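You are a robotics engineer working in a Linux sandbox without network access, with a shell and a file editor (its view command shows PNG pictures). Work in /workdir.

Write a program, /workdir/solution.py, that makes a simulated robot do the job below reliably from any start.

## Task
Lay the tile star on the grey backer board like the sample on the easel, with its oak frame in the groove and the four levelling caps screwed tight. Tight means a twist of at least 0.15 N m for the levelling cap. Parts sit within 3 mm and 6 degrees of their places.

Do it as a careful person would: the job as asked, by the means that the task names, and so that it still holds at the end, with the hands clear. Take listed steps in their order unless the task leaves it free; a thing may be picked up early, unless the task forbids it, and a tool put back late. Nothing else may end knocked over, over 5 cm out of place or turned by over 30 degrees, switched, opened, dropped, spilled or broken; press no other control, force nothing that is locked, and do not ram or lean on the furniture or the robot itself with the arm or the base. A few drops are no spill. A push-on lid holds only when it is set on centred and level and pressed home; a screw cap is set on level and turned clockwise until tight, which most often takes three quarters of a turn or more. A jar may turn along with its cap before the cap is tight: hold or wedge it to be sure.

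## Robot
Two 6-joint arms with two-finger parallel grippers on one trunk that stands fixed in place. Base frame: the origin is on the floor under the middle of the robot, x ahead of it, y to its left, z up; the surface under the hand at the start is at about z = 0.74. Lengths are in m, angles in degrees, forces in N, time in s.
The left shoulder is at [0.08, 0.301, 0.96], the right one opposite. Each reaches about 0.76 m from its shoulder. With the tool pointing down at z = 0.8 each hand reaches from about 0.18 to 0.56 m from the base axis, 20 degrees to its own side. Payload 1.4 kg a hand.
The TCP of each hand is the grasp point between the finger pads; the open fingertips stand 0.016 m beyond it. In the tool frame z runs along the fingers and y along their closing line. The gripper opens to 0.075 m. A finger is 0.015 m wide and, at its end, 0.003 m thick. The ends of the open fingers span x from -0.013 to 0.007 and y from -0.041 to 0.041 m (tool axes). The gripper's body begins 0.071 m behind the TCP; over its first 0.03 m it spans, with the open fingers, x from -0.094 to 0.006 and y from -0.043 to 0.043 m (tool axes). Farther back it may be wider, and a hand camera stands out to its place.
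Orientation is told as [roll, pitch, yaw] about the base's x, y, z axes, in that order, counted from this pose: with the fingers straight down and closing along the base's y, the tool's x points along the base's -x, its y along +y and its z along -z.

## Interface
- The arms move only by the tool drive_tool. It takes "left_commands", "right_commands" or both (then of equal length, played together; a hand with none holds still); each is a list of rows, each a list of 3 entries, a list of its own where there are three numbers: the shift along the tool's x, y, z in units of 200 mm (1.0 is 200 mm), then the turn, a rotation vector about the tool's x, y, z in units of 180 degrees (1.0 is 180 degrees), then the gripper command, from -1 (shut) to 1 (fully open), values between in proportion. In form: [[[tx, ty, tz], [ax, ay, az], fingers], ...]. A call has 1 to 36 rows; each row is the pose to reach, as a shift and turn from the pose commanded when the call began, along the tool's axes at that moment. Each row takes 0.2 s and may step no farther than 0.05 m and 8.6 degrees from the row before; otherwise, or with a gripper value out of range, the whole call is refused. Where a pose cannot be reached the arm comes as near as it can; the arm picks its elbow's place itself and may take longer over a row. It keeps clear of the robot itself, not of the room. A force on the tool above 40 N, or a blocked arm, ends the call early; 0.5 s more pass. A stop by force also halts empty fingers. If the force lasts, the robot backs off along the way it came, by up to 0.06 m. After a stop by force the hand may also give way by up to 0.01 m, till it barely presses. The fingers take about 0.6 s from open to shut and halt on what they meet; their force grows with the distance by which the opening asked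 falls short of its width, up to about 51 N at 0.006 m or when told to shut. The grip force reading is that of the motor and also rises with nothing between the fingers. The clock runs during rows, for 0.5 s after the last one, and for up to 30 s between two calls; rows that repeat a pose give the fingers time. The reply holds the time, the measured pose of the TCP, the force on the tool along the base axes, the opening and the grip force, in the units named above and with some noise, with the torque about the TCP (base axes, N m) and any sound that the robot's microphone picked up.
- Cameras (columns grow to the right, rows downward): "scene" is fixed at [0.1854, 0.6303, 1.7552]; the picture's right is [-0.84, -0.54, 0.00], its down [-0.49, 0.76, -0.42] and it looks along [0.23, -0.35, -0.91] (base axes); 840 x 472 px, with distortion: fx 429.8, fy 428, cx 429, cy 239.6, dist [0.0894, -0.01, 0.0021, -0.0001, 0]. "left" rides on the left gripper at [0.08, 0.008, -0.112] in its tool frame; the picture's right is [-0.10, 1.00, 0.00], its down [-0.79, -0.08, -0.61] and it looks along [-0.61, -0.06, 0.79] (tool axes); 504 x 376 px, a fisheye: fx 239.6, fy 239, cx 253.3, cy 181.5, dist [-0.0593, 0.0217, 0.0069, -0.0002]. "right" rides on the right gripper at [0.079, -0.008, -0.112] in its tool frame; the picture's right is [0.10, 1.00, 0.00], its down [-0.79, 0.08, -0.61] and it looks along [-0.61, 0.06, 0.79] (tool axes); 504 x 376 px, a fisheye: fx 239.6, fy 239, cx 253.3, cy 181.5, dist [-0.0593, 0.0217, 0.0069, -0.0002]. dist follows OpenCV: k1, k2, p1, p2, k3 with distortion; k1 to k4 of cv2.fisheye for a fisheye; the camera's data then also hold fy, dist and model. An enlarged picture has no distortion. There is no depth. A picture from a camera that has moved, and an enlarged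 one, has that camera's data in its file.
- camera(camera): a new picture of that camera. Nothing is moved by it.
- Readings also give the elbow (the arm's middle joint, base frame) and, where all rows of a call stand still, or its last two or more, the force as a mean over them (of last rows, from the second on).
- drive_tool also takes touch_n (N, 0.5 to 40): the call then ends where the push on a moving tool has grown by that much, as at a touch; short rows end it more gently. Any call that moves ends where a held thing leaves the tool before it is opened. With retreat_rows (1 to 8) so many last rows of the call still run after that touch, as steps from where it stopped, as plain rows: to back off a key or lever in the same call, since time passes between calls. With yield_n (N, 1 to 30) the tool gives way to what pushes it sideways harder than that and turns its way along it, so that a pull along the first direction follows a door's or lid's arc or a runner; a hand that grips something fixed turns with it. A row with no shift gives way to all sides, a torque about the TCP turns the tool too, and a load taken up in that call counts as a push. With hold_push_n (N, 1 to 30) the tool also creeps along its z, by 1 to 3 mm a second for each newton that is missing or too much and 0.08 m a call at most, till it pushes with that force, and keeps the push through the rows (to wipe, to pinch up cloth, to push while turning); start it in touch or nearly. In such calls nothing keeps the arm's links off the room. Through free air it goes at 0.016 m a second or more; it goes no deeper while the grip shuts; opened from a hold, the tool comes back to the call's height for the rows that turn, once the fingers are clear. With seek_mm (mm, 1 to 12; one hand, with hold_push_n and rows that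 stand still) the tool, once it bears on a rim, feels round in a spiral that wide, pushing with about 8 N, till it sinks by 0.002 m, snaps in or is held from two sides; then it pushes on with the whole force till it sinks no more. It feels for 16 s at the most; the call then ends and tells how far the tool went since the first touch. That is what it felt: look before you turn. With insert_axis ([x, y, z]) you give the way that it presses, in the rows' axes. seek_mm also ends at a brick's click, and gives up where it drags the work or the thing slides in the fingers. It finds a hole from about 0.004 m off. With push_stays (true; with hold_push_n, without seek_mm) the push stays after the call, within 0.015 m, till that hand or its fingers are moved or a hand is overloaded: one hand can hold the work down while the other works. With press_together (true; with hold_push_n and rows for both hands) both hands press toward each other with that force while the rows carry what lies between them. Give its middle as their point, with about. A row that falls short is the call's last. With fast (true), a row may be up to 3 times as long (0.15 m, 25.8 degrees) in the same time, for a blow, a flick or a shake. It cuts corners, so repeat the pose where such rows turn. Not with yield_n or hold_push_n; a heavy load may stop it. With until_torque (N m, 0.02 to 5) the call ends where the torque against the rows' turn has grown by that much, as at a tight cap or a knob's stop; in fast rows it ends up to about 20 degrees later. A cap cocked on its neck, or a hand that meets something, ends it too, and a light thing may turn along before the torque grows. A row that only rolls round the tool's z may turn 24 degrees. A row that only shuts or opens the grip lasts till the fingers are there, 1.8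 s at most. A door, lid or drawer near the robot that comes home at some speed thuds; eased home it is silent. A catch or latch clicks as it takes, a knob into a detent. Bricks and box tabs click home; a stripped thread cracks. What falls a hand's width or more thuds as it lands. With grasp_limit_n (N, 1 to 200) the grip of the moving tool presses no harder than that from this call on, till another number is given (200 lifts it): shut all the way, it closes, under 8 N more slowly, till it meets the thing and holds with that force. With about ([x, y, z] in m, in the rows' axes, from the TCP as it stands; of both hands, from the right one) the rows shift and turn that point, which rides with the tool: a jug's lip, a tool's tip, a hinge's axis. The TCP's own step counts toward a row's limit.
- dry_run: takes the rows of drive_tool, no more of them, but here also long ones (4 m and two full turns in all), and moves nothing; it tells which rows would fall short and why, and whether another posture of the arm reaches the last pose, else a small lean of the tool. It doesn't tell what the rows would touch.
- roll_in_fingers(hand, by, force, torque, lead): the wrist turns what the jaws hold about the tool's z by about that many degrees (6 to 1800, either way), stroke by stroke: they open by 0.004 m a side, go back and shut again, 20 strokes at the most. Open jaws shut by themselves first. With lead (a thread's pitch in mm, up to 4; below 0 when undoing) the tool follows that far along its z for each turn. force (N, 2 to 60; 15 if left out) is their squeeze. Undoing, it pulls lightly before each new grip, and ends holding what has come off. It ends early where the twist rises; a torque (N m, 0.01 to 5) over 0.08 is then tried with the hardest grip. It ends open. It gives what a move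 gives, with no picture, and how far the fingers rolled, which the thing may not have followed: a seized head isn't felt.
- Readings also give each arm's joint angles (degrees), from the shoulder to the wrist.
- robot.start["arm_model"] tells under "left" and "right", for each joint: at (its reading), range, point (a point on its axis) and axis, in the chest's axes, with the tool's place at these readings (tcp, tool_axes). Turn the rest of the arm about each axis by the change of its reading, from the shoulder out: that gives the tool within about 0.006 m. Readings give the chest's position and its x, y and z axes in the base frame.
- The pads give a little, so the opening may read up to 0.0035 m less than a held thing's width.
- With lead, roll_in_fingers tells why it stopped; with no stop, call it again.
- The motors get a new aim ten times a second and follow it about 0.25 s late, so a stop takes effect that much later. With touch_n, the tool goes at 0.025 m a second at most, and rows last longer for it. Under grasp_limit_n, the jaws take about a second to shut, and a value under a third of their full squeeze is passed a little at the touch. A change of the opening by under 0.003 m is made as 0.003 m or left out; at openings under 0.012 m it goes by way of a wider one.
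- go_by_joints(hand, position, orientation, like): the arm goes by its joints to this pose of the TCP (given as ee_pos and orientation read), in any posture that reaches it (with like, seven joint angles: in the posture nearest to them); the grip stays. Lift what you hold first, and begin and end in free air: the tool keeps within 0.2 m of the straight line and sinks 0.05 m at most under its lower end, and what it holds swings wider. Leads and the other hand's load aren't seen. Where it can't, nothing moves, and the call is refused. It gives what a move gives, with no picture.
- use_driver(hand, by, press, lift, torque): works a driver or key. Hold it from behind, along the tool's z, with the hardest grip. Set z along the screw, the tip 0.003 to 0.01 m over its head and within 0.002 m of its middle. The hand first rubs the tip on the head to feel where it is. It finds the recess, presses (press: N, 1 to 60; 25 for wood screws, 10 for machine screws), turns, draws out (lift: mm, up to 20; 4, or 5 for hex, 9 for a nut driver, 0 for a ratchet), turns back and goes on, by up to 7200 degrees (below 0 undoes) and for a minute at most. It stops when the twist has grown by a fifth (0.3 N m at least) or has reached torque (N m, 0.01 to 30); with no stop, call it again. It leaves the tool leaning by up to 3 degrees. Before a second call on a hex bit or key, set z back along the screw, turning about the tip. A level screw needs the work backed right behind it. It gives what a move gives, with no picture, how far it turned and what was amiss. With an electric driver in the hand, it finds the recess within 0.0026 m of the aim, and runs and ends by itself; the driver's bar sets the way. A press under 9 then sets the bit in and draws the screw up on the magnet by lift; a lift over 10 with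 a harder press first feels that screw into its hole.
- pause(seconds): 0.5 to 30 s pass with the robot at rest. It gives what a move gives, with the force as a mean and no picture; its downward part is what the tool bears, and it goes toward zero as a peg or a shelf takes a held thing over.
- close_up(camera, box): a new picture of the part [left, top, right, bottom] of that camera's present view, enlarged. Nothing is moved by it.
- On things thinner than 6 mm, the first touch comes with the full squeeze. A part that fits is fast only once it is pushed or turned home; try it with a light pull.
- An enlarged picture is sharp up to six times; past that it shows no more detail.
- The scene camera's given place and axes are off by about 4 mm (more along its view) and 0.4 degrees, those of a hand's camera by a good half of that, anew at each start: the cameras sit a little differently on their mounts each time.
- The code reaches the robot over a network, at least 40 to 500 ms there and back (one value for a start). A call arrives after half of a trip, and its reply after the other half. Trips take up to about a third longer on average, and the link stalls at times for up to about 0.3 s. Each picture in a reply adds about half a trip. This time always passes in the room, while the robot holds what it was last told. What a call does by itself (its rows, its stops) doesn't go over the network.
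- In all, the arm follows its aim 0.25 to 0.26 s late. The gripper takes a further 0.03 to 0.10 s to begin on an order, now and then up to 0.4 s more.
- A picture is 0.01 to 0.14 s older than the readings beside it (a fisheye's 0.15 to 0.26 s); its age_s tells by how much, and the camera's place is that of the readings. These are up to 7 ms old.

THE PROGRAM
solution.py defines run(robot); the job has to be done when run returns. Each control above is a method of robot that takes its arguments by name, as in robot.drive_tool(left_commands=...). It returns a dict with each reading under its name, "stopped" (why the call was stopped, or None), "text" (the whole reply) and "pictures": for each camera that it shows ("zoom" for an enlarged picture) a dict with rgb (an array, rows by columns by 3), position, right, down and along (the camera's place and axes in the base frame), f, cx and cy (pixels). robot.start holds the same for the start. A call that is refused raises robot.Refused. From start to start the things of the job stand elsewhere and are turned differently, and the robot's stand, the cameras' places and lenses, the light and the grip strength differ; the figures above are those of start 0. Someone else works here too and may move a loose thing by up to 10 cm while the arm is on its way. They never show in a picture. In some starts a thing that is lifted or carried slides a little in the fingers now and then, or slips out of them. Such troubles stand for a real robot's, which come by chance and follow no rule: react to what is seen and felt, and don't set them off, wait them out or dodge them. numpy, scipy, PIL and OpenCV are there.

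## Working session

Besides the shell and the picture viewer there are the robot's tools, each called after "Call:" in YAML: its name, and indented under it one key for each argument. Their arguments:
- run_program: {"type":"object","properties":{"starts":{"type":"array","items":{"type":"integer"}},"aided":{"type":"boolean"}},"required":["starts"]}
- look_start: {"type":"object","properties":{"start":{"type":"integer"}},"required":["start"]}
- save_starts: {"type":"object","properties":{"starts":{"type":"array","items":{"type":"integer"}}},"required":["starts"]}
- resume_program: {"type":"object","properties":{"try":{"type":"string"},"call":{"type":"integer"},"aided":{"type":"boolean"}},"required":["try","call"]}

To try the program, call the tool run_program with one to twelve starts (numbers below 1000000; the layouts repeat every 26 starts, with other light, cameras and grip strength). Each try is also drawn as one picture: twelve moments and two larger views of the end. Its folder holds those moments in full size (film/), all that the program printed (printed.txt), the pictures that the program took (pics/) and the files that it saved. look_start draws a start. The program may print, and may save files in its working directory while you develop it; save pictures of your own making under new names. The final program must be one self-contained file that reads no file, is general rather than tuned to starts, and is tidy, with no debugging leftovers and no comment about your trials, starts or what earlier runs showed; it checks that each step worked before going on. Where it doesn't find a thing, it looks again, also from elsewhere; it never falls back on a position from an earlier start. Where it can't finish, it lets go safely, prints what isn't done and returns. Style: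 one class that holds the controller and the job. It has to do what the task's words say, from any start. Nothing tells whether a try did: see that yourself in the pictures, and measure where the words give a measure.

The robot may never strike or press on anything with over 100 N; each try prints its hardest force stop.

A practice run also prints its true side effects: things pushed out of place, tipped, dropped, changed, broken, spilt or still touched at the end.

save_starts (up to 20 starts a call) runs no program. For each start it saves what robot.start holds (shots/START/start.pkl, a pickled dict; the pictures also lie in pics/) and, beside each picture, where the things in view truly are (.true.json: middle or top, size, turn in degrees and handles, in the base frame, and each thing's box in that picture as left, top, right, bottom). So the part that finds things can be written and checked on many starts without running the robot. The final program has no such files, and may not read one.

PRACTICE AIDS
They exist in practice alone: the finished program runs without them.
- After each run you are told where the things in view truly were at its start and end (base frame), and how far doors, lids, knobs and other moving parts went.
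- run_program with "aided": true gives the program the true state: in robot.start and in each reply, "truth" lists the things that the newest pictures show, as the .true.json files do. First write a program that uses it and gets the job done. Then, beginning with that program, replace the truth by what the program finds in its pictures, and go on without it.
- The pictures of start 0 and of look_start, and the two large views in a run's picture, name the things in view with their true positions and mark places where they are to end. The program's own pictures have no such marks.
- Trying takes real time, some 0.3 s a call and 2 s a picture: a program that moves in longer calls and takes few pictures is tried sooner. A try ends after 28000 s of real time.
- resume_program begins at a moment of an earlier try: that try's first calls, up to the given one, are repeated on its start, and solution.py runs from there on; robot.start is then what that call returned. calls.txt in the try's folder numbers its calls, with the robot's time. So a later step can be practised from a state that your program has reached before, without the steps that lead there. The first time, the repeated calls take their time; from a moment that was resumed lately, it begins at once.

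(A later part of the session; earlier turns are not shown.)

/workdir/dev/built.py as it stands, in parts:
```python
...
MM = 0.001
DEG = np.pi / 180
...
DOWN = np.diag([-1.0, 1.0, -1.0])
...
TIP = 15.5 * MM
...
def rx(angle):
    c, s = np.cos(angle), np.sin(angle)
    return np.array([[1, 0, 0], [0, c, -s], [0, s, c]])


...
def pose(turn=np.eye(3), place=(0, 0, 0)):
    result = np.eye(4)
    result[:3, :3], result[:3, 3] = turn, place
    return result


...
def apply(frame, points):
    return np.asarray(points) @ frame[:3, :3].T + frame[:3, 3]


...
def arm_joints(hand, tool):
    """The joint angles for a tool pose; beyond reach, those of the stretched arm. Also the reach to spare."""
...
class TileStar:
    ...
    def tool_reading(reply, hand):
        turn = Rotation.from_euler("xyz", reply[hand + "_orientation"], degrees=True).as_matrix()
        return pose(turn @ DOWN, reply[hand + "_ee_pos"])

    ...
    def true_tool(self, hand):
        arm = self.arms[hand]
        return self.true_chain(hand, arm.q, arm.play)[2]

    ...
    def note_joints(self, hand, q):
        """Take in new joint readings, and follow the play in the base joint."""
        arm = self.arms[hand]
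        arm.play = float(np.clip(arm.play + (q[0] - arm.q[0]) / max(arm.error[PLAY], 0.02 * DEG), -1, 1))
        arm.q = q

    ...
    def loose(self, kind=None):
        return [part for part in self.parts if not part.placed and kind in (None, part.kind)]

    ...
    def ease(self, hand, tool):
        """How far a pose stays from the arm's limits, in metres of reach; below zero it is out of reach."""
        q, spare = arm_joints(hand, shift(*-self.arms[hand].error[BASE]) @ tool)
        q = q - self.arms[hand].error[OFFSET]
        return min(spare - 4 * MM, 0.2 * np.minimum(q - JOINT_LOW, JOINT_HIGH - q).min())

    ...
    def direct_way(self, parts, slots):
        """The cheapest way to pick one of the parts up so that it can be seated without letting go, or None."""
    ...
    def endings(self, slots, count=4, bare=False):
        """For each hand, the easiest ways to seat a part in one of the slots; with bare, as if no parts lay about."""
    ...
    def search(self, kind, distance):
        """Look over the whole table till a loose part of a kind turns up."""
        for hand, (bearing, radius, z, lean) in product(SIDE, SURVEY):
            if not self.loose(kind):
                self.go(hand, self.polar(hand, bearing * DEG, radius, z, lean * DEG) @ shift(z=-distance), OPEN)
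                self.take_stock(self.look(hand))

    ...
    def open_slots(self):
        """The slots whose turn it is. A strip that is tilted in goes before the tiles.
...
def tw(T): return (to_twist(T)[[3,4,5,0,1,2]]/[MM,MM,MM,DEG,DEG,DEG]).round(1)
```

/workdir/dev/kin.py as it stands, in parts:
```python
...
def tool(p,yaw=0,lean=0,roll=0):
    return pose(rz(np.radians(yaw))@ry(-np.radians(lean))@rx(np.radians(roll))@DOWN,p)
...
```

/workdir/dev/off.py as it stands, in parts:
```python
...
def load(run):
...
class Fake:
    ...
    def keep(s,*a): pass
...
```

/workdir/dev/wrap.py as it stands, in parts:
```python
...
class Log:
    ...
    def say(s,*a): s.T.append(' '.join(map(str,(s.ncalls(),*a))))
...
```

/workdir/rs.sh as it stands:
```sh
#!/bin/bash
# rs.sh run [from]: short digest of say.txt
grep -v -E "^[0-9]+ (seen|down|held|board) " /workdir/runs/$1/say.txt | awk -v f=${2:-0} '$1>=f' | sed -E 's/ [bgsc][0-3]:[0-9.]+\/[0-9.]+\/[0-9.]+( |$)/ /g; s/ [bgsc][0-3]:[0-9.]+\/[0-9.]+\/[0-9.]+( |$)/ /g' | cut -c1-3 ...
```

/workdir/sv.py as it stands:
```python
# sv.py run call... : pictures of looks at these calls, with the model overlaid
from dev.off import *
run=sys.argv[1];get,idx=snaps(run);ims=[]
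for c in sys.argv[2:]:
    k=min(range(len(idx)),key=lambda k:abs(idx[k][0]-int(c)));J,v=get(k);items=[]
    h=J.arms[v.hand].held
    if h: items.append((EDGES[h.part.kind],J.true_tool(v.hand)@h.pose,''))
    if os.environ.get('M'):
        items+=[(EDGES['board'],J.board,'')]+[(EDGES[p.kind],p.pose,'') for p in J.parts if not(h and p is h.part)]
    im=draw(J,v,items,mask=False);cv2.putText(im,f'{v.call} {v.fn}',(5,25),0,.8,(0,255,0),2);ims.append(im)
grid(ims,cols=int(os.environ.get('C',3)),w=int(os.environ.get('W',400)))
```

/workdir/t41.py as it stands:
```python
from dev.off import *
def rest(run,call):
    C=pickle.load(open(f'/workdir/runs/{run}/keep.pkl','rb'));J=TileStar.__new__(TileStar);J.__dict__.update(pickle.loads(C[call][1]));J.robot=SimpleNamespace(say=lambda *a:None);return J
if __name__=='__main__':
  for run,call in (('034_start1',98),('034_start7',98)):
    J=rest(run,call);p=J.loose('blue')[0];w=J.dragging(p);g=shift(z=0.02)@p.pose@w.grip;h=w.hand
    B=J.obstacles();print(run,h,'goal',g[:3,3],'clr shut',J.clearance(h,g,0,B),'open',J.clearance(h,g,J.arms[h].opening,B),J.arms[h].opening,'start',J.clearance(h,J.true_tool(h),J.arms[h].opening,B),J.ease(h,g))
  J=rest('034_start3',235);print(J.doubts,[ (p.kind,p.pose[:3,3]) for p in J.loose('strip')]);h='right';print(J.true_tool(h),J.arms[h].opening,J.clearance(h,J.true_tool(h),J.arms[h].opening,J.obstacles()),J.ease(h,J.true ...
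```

Call:
run_program:
  starts: [1,7,13,14,19]

```text
start 1: the program ran to its end; ended at 1541 s after 613 calls; force stops 0; side effects: none; picture: runs/036_start1/film.png
truly, at the start (base frame, m): blue and white tile middle [0.496, 0.186, 0.745], turned -150.0 degrees; green and white tile middle [0.444, -0.431, 0.745], turned -164.0 degrees; oak frame strip middle [0.526, 0.399, 0.752], turned -176.0 degrees; blue and white tile middle [0.568, 0.305, 0.745], turned -58.0 degrees; green and white tile middle [0.369, -0.165, 0.745], turned -116.0 degrees; oak frame strip middle [0.714, -0.311, 0.752], turned -140.0 degrees; blue and white tile middle [0.671, -0.006, 0.745], turned -2.0 degrees; green and white tile middle [0.644, -0.181, 0.745], turned -143.0 degrees; oak frame strip middle [0.652, 0.179, 0.752], turned -13.0 degrees; blue and white tile middle [0.347, 0.119, 0.745], turned 110.0 degrees; green and white tile middle [0.334, -0.464, 0.745], turned 169.0 degrees; oak frame strip middle [0.532, -0.316, 0.752], turned -87.0 degrees; levelling cap middle [0.405, 0.258, 0.751], turned 115.0 degrees; levelling cap middle [0.375, -0.309, 0.751], turned -12.0 degrees; levelling cap middle [0.341, 0.347, 0.751], turned -102.0 degrees; levelling cap middle [0.593, -0.457, 0.751], turned -91.0 degrees
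truly, at the end (base frame, m): blue and white tile middle [0.454, 0.009, 0.761], turned 90.0 degrees; green and white tile middle [0.576, -0.051, 0.761], turned -90.0 degrees; oak frame strip middle [0.51, 0.106, 0.763], turned 180.0 degrees; blue and white tile middle [0.515, 0.071, 0.761], turned 0.0 degrees; green and white tile middle [0.454, -0.051, 0.761], turned 180.0 degrees; oak frame strip middle [0.419, 0.003, 0.763], turned -90.0 degrees; blue and white tile middle [0.576, 0.009, 0.761], turned -90.0 degrees; green and white tile middle [0.576, 0.071, 0.761], turned 0.0 degrees; oak frame strip middle [0.611, 0.017, 0.763], turned -90.0 degrees; blue and white tile middle [0.514, -0.051, 0.761], turned 180.0 degrees; green and white tile middle [0.454, 0.071, 0.761], turned 90.0 degrees; oak frame strip middle [0.522, -0.086, 0.763], turned 0.0 degrees; levelling cap middle [0.546, 0.04, 0.777], turned 47.0 degrees; levelling cap middle [0.545, -0.021, 0.777], turned 93.0 degrees; levelling cap middle [0.485, 0.04, 0.777], turned 131.0 degrees; levelling cap middle [0.485, -0.021, 0.777], turned -56.0 degrees
242 Setback: a part is not where it was

start 7: the program ran to its end; ended at 546 s after 206 calls; force stops 0; side effects: star strip3 is still touched; picture: runs/036_start7/film.png
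truly, at the start (base frame, m): blue and white tile middle [0.35, -0.082, 0.745], turned -136.0 degrees; green and white tile middle [0.397, -0.346, 0.745], turned -36.0 degrees; oak frame strip middle [0.753, 0.233, 0.752], turned -84.0 degrees; blue and white tile middle [0.366, 0.274, 0.745], turned -153.0 degrees; green and white tile middle [0.471, -0.228, 0.745], turned -161.0 degrees; oak frame strip middle [0.554, -0.277, 0.752], turned -77.0 degrees; blue and white tile middle [0.669, -0.073, 0.745], turned -89.0 degrees; green and white tile middle [0.325, -0.197, 0.745], turned 101.0 degrees; oak frame strip middle [0.621, 0.246, 0.752], turned -86.0 degrees; blue and white tile middle [0.455, 0.455, 0.745], turned -45.0 degrees; green and white tile middle [0.583, -0.488, 0.745], turned -65.0 degrees; oak frame strip middle [0.705, -0.304, 0.752], turned 118.0 degrees; levelling cap middle [0.498, 0.336, 0.751], turned 116.0 degrees; levelling cap middle [0.398, -0.422, 0.751], turned -95.0 degrees; levelling cap middle [0.523, 0.12, 0.751], turned -159.0 degrees; levelling cap middle [0.479, -0.378, 0.751], turned -90.0 degrees
truly, at the end (base frame, m): blue and white tile middle [0.516, -0.103, 0.761], turned -179.0 degrees; green and white tile middle [0.452, 0.021, 0.761], turned 91.0 degrees; oak frame strip middle [0.753, 0.233, 0.752], turned -84.0 degrees; blue and white tile middle [0.452, -0.04, 0.761], turned 90.0 degrees; green and white tile middle [0.575, -0.104, 0.761], turned -90.0 degrees; oak frame strip middle [0.554, -0.277, 0.752], turned -77.0 degrees; blue and white tile middle [0.576, -0.041, 0.761], turned -90.0 degrees; green and white tile middle [0.451, -0.101, 0.761], turned 180.0 degrees; oak frame strip middle [0.352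, 0.509, 0.891], turned 35.0 degrees; blue and white tile middle [0.516, 0.023, 0.761], turned -1.0 degrees; green and white tile middle [0.575, 0.023, 0.761], turned 1.0 degrees; oak frame strip middle [0.705, -0.304, 0.752], turned 118.0 degrees; levelling cap middle [0.498, 0.336, 0.751], turned 116.0 degrees; levelling cap middle [0.398, -0.422, 0.751], turned -95.0 degrees; levelling cap middle [0.523, 0.12, 0.751], turned -159.0 degrees; levelling cap middle [0.479, -0.378, 0.751], turned -90.0 degrees
128 Setback: a part slipped out of the fingers
205 Setback: the part has slid too far in the fingers
205 Setback: there is no clear way
205 Setback: there is no clear way
205 Setback: there is no clear way
205 Setback: there is no clear way
205 Setback: there is no clear way
205 Setback: there is no clear way
205 Setback: there is no clear way
205 Setback: there is no clear way
205 Not finished: too much went wrong

start 13: the program ran to its end; ended at 685 s after 316 calls; force stops 0; side effects: none; picture: runs/036_start13/film.png
truly, at the start (base frame, m): blue and white tile middle [0.361, -0.174, 0.745], turned 2.0 degrees; green and white tile middle [0.5, -0.267, 0.745], turned -87.0 degrees; oak frame strip middle [0.581, 0.25, 0.752], turned 91.0 degrees; blue and white tile middle [0.467, 0.331, 0.745], turned -106.0 degrees; green and white tile middle [0.492, -0.512, 0.745], turned 9.0 degrees; oak frame strip middle [0.555, -0.26, 0.752], turned -90.0 degrees; blue and white tile middle [0.57, 0.432, 0.745], turned -105.0 degrees; green and white tile middle [0.691, -0.221, 0.745], turned 17.0 degrees; oak frame strip middle [0.638, 0.232, 0.752], turned -96.0 degrees; blue and white tile middle [0.354, 0.095, 0.745], turned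 169.0 degrees; green and white tile middle [0.345, -0.046, 0.745], turned -73.0 degrees; oak frame strip middle [0.596, -0.359, 0.752], turned -95.0 degrees; levelling cap middle [0.347, 0.197, 0.751], turned 4.0 degrees; levelling cap middle [0.476, -0.148, 0.751], turned 24.0 degrees; levelling cap middle [0.758, 0.182, 0.751], turned 63.0 degrees; levelling cap middle [0.426, -0.403, 0.751], turned 68.0 degrees
truly, at the end (base frame, m): blue and white tile middle [0.577, 0.01, 0.761], turned -90.0 degrees; green and white tile middle [0.576, -0.053, 0.761], turned -90.0 degrees; oak frame strip middle [0.394, 0.445, 0.752], turned 0.0 degrees; blue and white tile middle [0.516, -0.053, 0.761], turned -179.0 degrees; green and white tile middle [0.451, -0.051, 0.761], turned 180.0 degrees; oak frame strip middle [0.419, -0.476, 0.752], turned -29.0 degrees; blue and white tile middle [0.514, 0.073, 0.761], turned 0.0 degrees; green and white tile middle [0.575, 0.073, 0.761], turned 0.0 degrees; oak frame strip middle [0.396, 0.371, 0.752], turned -180.0 degrees; blue and white tile middle [0.452, 0.009, 0.761], turned 90.0 degrees; green and white tile middle [0.454, 0.075, 0.761], turned 90.0 degrees; oak frame strip middle [0.519, -0.402, 0.752], turned -60.0 degrees; levelling cap middle [0.369, 0.298, 0.751], turned 25.0 degrees; levelling cap middle [0.368, -0.526, 0.751], turned 46.0 degrees; levelling cap middle [0.758, 0.182, 0.751], turned 63.0 degrees; levelling cap middle [0.426, -0.403, 0.751], turned 68.0 degrees
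219 Setback: a part is not where it was
315 Not finished: there is no way to get at a part or at its place

start 14: the program ran to its end; ended at 1390 s after 590 calls; force stops 0; side effects: none; picture: runs/036_start14/film.png
truly, at the start (base frame, m): blue and white tile middle [0.362, 0.115, 0.745], turned -152.0 degrees; green and white tile middle [0.385, -0.499, 0.745], turned -38.0 degrees; oak frame strip middle [0.544, 0.133, 0.752], turned -85.0 degrees; blue and white tile middle [0.429, 0.295, 0.745], turned 160.0 degrees; green and white tile middle [0.367, -0.273, 0.745], turned -64.0 degrees; oak frame strip middle [0.528, -0.332, 0.752], turned -110.0 degrees; blue and white tile middle [0.344, -0.081, 0.745], turned 46.0 degrees; green and white tile middle [0.438, -0.38, 0.745], turned 89.0 degrees; oak frame strip middle [0.656, 0.024, 0.752], turned 101.0 degrees; blue and white tile middle [0.749, 0.174, 0.745], turned 8.0 degrees; green and white tile middle [0.707, -0.454, 0.745], turned 166.0 degrees; oak frame strip middle [0.699, -0.329, 0.752], turned 47.0 degrees; levelling cap middle [0.527, 0.435, 0.751], turned 149.0 degrees; levelling cap middle [0.343, -0.411, 0.751], turned -132.0 degrees; levelling cap middle [0.449, 0.185, 0.751], turned -53.0 degrees; levelling cap middle [0.621, -0.571, 0.751], turned 40.0 degrees
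truly, at the end (base frame, m): blue and white tile middle [0.515, -0.151, 0.761], turned 180.0 degrees; green and white tile middle [0.454, -0.151, 0.761], turned 180.0 degrees; oak frame strip middle [0.611, -0.083, 0.763], turned -90.0 degrees; blue and white tile middle [0.514, -0.029, 0.761], turned 0.0 degrees; green and white tile middle [0.576, -0.151, 0.761], turned -90.0 degrees; oak frame strip middle [0.522, -0.187, 0.763], turned 180.0 degrees; blue and white tile middle [0.454, -0.091, 0.761], turned 90.0 degrees; green and white tile middle [0.454, -0.029, 0.761], turned 90.0 degrees; oak frame strip middle [0.51, 0.006, 0.763], turned 180.0 degrees; blue and white tile middle [0.576, -0.091, 0.761], turned -90.0 degrees; green and white tile middle [0.576, -0.03, 0.761], turned 0.0 degrees; oak frame strip middle [0.419, -0.097, 0.763], turned 90.0 degrees; levelling cap middle [0.485, -0.06, 0.777], turned 88.0 degrees; levelling cap middle [0.545, -0.121, 0.777], turned -2.0 degrees; levelling cap middle [0.545, -0.06, 0.777], turned -28.0 degrees; levelling cap middle [0.484, -0.121, 0.777], turned 66.0 degrees

start 19: the program ran to its end; ended at 1364 s after 564 calls; force stops 0; side effects: none; picture: runs/036_start19/film.png
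truly, at the start (base frame, m): blue and white tile middle [0.312, 0.236, 0.745], turned -130.0 degrees; green and white tile middle [0.562, -0.212, 0.745], turned -5.0 degrees; oak frame strip middle [0.455, 0.331, 0.752], turned -70.0 degrees; blue and white tile middle [0.556, 0.489, 0.745], turned 71.0 degrees; green and white tile middle [0.368, -0.258, 0.745], turned 86.0 degrees; oak frame strip middle [0.488, -0.261, 0.752], turned 89.0 degrees; blue and white tile middle [0.241, 0.047, 0.745], turned -8.0 degrees; green and white tile middle [0.401, -0.156, 0.745], turned 176.0 degrees; oak frame strip middle [0.552, 0.347, 0.752], turned -70.0 degrees; blue and white tile middle [0.27, 0.383, 0.745], turned 66.0 degrees; green and white tile middle [0.244, -0.05, 0.745], turned 134.0 degrees; oak frame strip middle [0.6, 0.017, 0.752], turned -92.0 degrees; levelling cap middle [0.347, 0.473, 0.751], turned -73.0 degrees; levelling cap middle [0.327, -0.13, 0.751], turned -88.0 degrees; levelling cap middle [0.408, 0.204, 0.751], turned -101.0 degrees; levelling cap middle [0.297, -0.391, 0.751], turned 49.0 degrees
truly, at the end (base frame, m): blue and white tile middle [0.354, 0.06, 0.761], turned 90.0 degrees; green and white tile middle [0.354, 0.121, 0.761], turned 90.0 degrees; oak frame strip middle [0.511, 0.067, 0.763], turned -90.0 degrees; blue and white tile middle [0.476, 0.06, 0.761], turned -90.0 degrees; green and white tile middle [0.354, -0.001, 0.761], turned 180.0 degrees; oak frame strip middle [0.422, -0.036, 0.763], turned 0.0 degrees; blue and white tile middle [0.415, -0.001, 0.761], turned -180.0 degrees; green and white tile middle [0.476, -0.001, 0.761], turned -90.0 degrees; oak frame strip middle [0.319, 0.053, 0.763], turned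 -90.0 degrees; blue and white tile middle [0.416, 0.121, 0.761], turned 0.0 degrees; green and white tile middle [0.476, 0.121, 0.761], turned 0.0 degrees; oak frame strip middle [0.408, 0.156, 0.763], turned 180.0 degrees; levelling cap middle [0.446, 0.09, 0.777], turned -133.0 degrees; levelling cap middle [0.385, 0.029, 0.777], turned -141.0 degrees; levelling cap middle [0.445, 0.029, 0.777], turned -88.0 degrees; levelling cap middle [0.385, 0.09, 0.777], turned 180.0 degrees
```

```bash
cd /workdir && for s in 1 7 14 19; do grep -E "DRAG|push " runs/036_start$s/say.txt | cut -c1-110; done; echo == 7; grep -E "^(19[0-9]|20[0-9]) " runs/036_start7/say.txt | cut -c1-120 | head -9; echo == 13; ./rs.sh 036_start13 195 | cut -c1-120 | head -12; for s in 1 14; do grep -A8 "SEAT strip 0" runs/036_start$s/say.txt | grep -E "SEAT|miss|held" | head -3 | cut -c1-100; done
cat > t47.py <<'EOF'
from t41 import *
for run in ('036_start7','036_start13','036_start1','036_start14','034_start0','034_start3'):
    C=pickle.load(open(f'/workdir/runs/{run}/keep.pkl','rb'));J0=rest(run,min(C));out=[]
    for c in sorted(C):
        J=rest(run,c)
        if J.open_slots()[0].kind=='strip': break
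    for JJ in (J0,J):
        sl=JJ.slots[8];out.append([(e.hand[0],round(e.cost,1),round(e.tilt/DEG),round(JJ.ease(e.hand,JJ.board@sl.frame@pose(rx(-e.tilt))@e.grip)/MM)) for e in JJ.endings([sl],2,bare=True)])
    print(run,J.board[:2,3],(J.easel[:3,3]-J.board[:3,3]),*out,sep='\n   ')
EOF
OMP_NUM_THREADS=1 python3 t47.py
```

```text
98 DRAG blue [ 0.67 -0.01] [0.67 0.07] right 8 45 6.6
101 push 0.97 0.77 [ 1.5 -1.5 -3.6  0.   0.  -0.6]
106 DRAG blue [0.67 0.06] [0.68 0.1 ] right 4 45 5.4
109 push 0.98 0.99 [ 1.6 -3.6 -3.1  0.   0.   0.2]
102 DRAG blue [ 0.67 -0.07] [ 0.67 -0.15] right 4 45 6.3
104 push 0.97 0.84 [-0.1  1.1 -1.1  0.   0.   0.1]
99 DRAG blue [0.75 0.17] [0.75 0.21] left 4 45 6.3
101 push 0.88 1.0 [-0.8 -2.5 -4.   0.   0.  -0.1]
214 DRAG strip [0.61 0.02] [ 0.6  -0.02] left 22 45 7.6
217 push 0.79 0.59 [-2.5 -0.  -2.7  0.   0.  -0.2]
== 7
191 held 0.95 0.95 [ 0.5 -0.4 -0.3 -0.9  0.4 -0.1]
191 board 0.78 0.31 [-0.2  0.1 -0.1  0.2  0.3  0.1]
193 miss [ 1.4 -0.3 -0.2 -0.1 -0.4 -0.2]
196 board 0.73 0.36 [-0.6 -0.1  0.   0.2  0.2  0.1]
196 END b2:0.95/1.0/2.1 b3:0.92/0.9/2.4 g1:0.93/0.6/1.6 g2:0.91/1.0/3.6[ 3.3 -0.7 -0.2  0.2  0.2 -0.4]
199 seen 0.72 1.0 [-4.5 -1.  -4.6  0.   0.  -0.2]
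201 down [-2.4  0.7 -7.7]
203 SEAT strip 0 left 47 8 2.6
205 held 0.7 0.78 [  2.6   0.2   0.9   0.  -20.7   0. ]
== 13

205 CLEAR strip [0.65 0.23] [0.41 0.37]
216 CLEAR strip [0.59 0.32] [0.41 0.29]
219 !! Setback: a part is not where it was
221 CLEAR cap [ 0.48 -0.15] [ 0.38 -0.53]
233 CLEAR strip [ 0.56 -0.26] [ 0.43 -0.48]
244 CLEAR cap [0.36 0.2 ] [0.38 0.29]
256 CLEAR cap [0.38 0.3 ] [0.38 0.29]
267 CLEAR strip [ 0.61 -0.35] [ 0.53 -0.41]
279 CLEAR strip [0.41 0.37] [0.41 0.37]
291 CLEAR strip [ 0.53 -0.41] [ 0.53 -0.41]
303 CLEAR strip [0.41 0.44] [0.41 0.44]
209 SEAT strip 0 left 50 8 3.3
211 held 0.61 0.61 [-0.5  0.4  0.1 -0.  -0.6  0.2]
214 miss [-0.2 -3.5 -0.8 -1.  -0.1  0.1]
202 SEAT strip 0 left 50 8 3.7
204 held 0.73 0.73 [-2.3  0.2  0.2 -0.1 -0.   0. ]
207 miss [-2.3 -2.8 -1.8 -0.7 -0.1  0.2]
036_start7
   [ 0.5188 -0.0392]
   [0.2808 0.0036 0.1431]
   [('l', np.float64(3.8), 8, 15), ('l', np.float64(4.0), 8, 20), ('r', np.float64(2.7), 8, 18), ('r', np.float64(2.9), 8, 16)]
   [('l', np.float64(5.5), 8, 23), ('l', np.float64(5.9), 8, 20)]
036_start13
   [0.525  0.0064]
   [0.2913 0.0031 0.1455]
   [('l', np.float64(7.3), 8, 8), ('l', np.float64(7.4), 8, 9), ('r', np.float64(3.0), 8, 15), ('r', np.float64(3.0), 8, 20)]
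   []
036_start1
   [0.5127 0.003 ]
   [ 0.287  -0.0015  0.1443]
   [('l', np.float64(2.8), 8, 18), ('l', np.float64(3.0), 8, 22), ('r', np.float64(2.4), 8, 23), ('r', np.float64(2.5), 8, 19)]
   [('l', np.float64(4.7), 8, 18), ('l', np.float64(5.3), 8, 26), ('r', np.float64(11.3), 5, 21)]
036_start14
   [ 0.5163 -0.0897]
   [ 0.276  -0.0017  0.1432]
   [('l', np.float64(5.2), 8, 16), ('l', np.float64(5.5), 8, 12), ('r', np.float64(2.3), 8, 21), ('r', np.float64(2.3), 8, 23)]
   [('l', np.float64(7.1), 8, 16), ('l', np.float64(10.3), 8, 12)]Traceback (most recent call last):
  File "/workdir/t47.py", line 8, in <module>
    sl=JJ.slots[8];out.append([(e.hand[0],round(e.cost,1),round(e.tilt/DEG),round(JJ.ease(e.hand,JJ.board@sl.frame@pose(rx(-e.tilt))@e.grip)/MM)) for e in JJ.endings([sl],2,bare=True)])
                                                                                                                                                           ~~~~~~~~~~^^^^^^^^^^^^^^^^^^
  File "/workdir/dev/built.py", line 1334, in endings
    ending = self.ending(hand, grasp.grip, slots, blocks)
  File "/workdir/dev/built.py", line 1224, in ending
    cost = (tilt / (12 * DEG)) ** 2 + self.strain(hand, tools, RELEASE[slot.kind], blocks, slack)
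                                      ~~~~~~~~~~~^^^^^^^^^^^^^^^^^^^^^^^^^^^^^^^^^^^^^^^^^^^^^^^^
  File "/workdir/dev/built.py", line 1108, in strain
    failed = self.failed_at(hand, tools)
  File "/workdir/dev/built.py", line 1117, in failed_at
    for other, where in self.failures)
                        ^^^^^^^^^^^^^
AttributeError: 'TileStar' object has no attribute 'failures'. Did you mean: 'failure'?
```

```bash
cd /workdir && M=1 C=2 W=450 python3 sv.py 036_start7 199 205; cat > t48.py <<'EOF'
from t41 import *
run='036_start7';L=[l for l in load(run) if l[0]!='note'];J=rest(run,196);h='left'
st=J.direct_way(J.loose('strip'),J.open_slots());print(st.part.pose[:2,3],tw(st.tool@pose(DOWN)),st.opening)
for c in range(197,206):
    n,a,r=L[c]
    if h+'_ee_pos' in r:
        J.note_joints(h,arm_joints(h,J.tool_reading(r,h))[0]);T=J.true_tool(h)
        print(c,n,len(a.get(h+'_commands',[])),(apply(T,[0,0,TIP])/MM).round(1),(J.arms[h].q/DEG).round(0),r[h+'_contact_force'],round(J.ease(h,T)/MM),r[h+'_opening'],r['stopped'])
EOF
OMP_NUM_THREADS=1 python3 t48.py
```

```text
[0.6239 0.2476] [ 94.8   2.9  31.7  69.5  16.8 159.9] 0.034
197 drive_tool 0 [312.4 478.  954.7] [36. 17. 88. 75. -0. -2.] [-0.5, 0.1, 0.3] 45 0.0591 None
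198 drive_tool 28 [618.4 334.3 794.9] [  15.   72.   35.   70.  -49. -106.] [-0.2, 0.9, 0.1] 6 0.034 None
200 drive_tool 6 [618.6 328.4 767.7] [  14.   74.   38.   65.  -49. -105.] [-2.0, -0.6, 0.3] 8 0.034 None
201 drive_tool 5 [616.2 327.2 749. ] [  14.   75.   40.   63.  -49. -105.] [0.6, 0.7, -0.2] 10 0.034 None
202 drive_tool 2 [618.7 327.2 750.5] [  14.   76.   38.   63.  -49. -105.] [2.2, 0.8, -0.1] 9 0.011 None
203 drive_tool 9 [617.9 327.1 787.5] [  14.   74.   34.   70.  -49. -105.] [0.2, -0.7, -1.2] 5 0.011 None
204 drive_tool 16 [620.1  49.7 791.3] [-16.  71.  39.  45. -43. -69.] [0.3, 0.0, 0.3] 9 0.011 None
```

View /workdir/v/a.png

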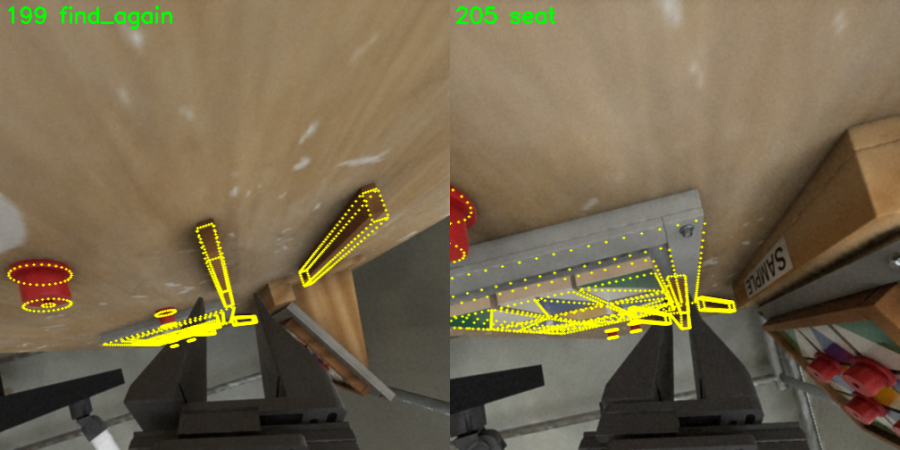

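```bash
cd /workdir && for f in runs/0{2[2-9],3[0-9]}_*/say.txt; do awk -v f=$(basename $(dirname $f)) '$2=="SEAT"{k=$3" "$4" lean"$6} $2=="held" && $3!=$4 {print f,k,$0}' $f; done | cut -c1-110 | tail -30; grep -l "slipped\|left the tool" runs/*/say.txt; cat > t49.py <<'EOF'
import glob,re,numpy as np
D={}
for f in sorted(glob.glob('/workdir/runs/03[46]_*/say.txt')):
    L=open(f).read().split('\n');last=None
    for l in L:
        w=l.split()
        if len(w)>1 and w[1] in('down','seen'):
            v=[float(x) for x in re.search(r'\[(.*)\]',l).group(1).split()];D.setdefault(w[1],[]).append(v[:3])
for k,v in D.items():
    v=np.array(v);print(k,len(v),np.percentile(v,[1,5,25,50,75,95,99],axis=0).T.round(1),sep='\n')
EOF
python3 t49.py
```

```text
022_start4 strip 0 lean42 138 held 0.69 0.98 [-1.5  1.1  1.2 -0.3  2.3  0.6]
034_start0 strip 1 lean36 235 held 0.61 0.91 [ 2.5  0.1 -1.3 -0.  -4.   0.1]
034_start6 strip 3 lean20 245 held 0.63 0.9 [ 1.3 -0.4  6.1  0.9 -1.1  0.1]
034_start6 strip 3 lean20 278 held 0.82 0.93 [-2.6 -0.5  6.4  1.5 -0.8 -0.2]
034_start6 strip 3 lean20 291 held 0.77 0.89 [-3.6 -0.9  8.4  1.3 -1.  -0.1]
036_start7 strip 0 lean47 205 held 0.7 0.78 [  2.6   0.2   0.9   0.  -20.7   0. ]
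runs/022_start12/say.txt
runs/023_start4/say.txt
runs/034_start2/say.txt
runs/036_start7/say.txt
seen
185
[[-5.4 -2.7 -0.9 -0.1  0.8  1.7  4.1]
 [-3.9 -1.9 -0.9  0.   0.7  1.6  5.6]
 [-4.7 -2.9 -1.2 -0.6  0.   2.2  3.2]]
down
153
[[-2.6 -1.9 -0.9 -0.4  0.1  1.   2. ]
 [-1.9 -0.8 -0.3  0.   0.3  0.7  1.1]
 [-2.5 -1.4 -0.5  0.   0.6  1.3  3.2]]
```

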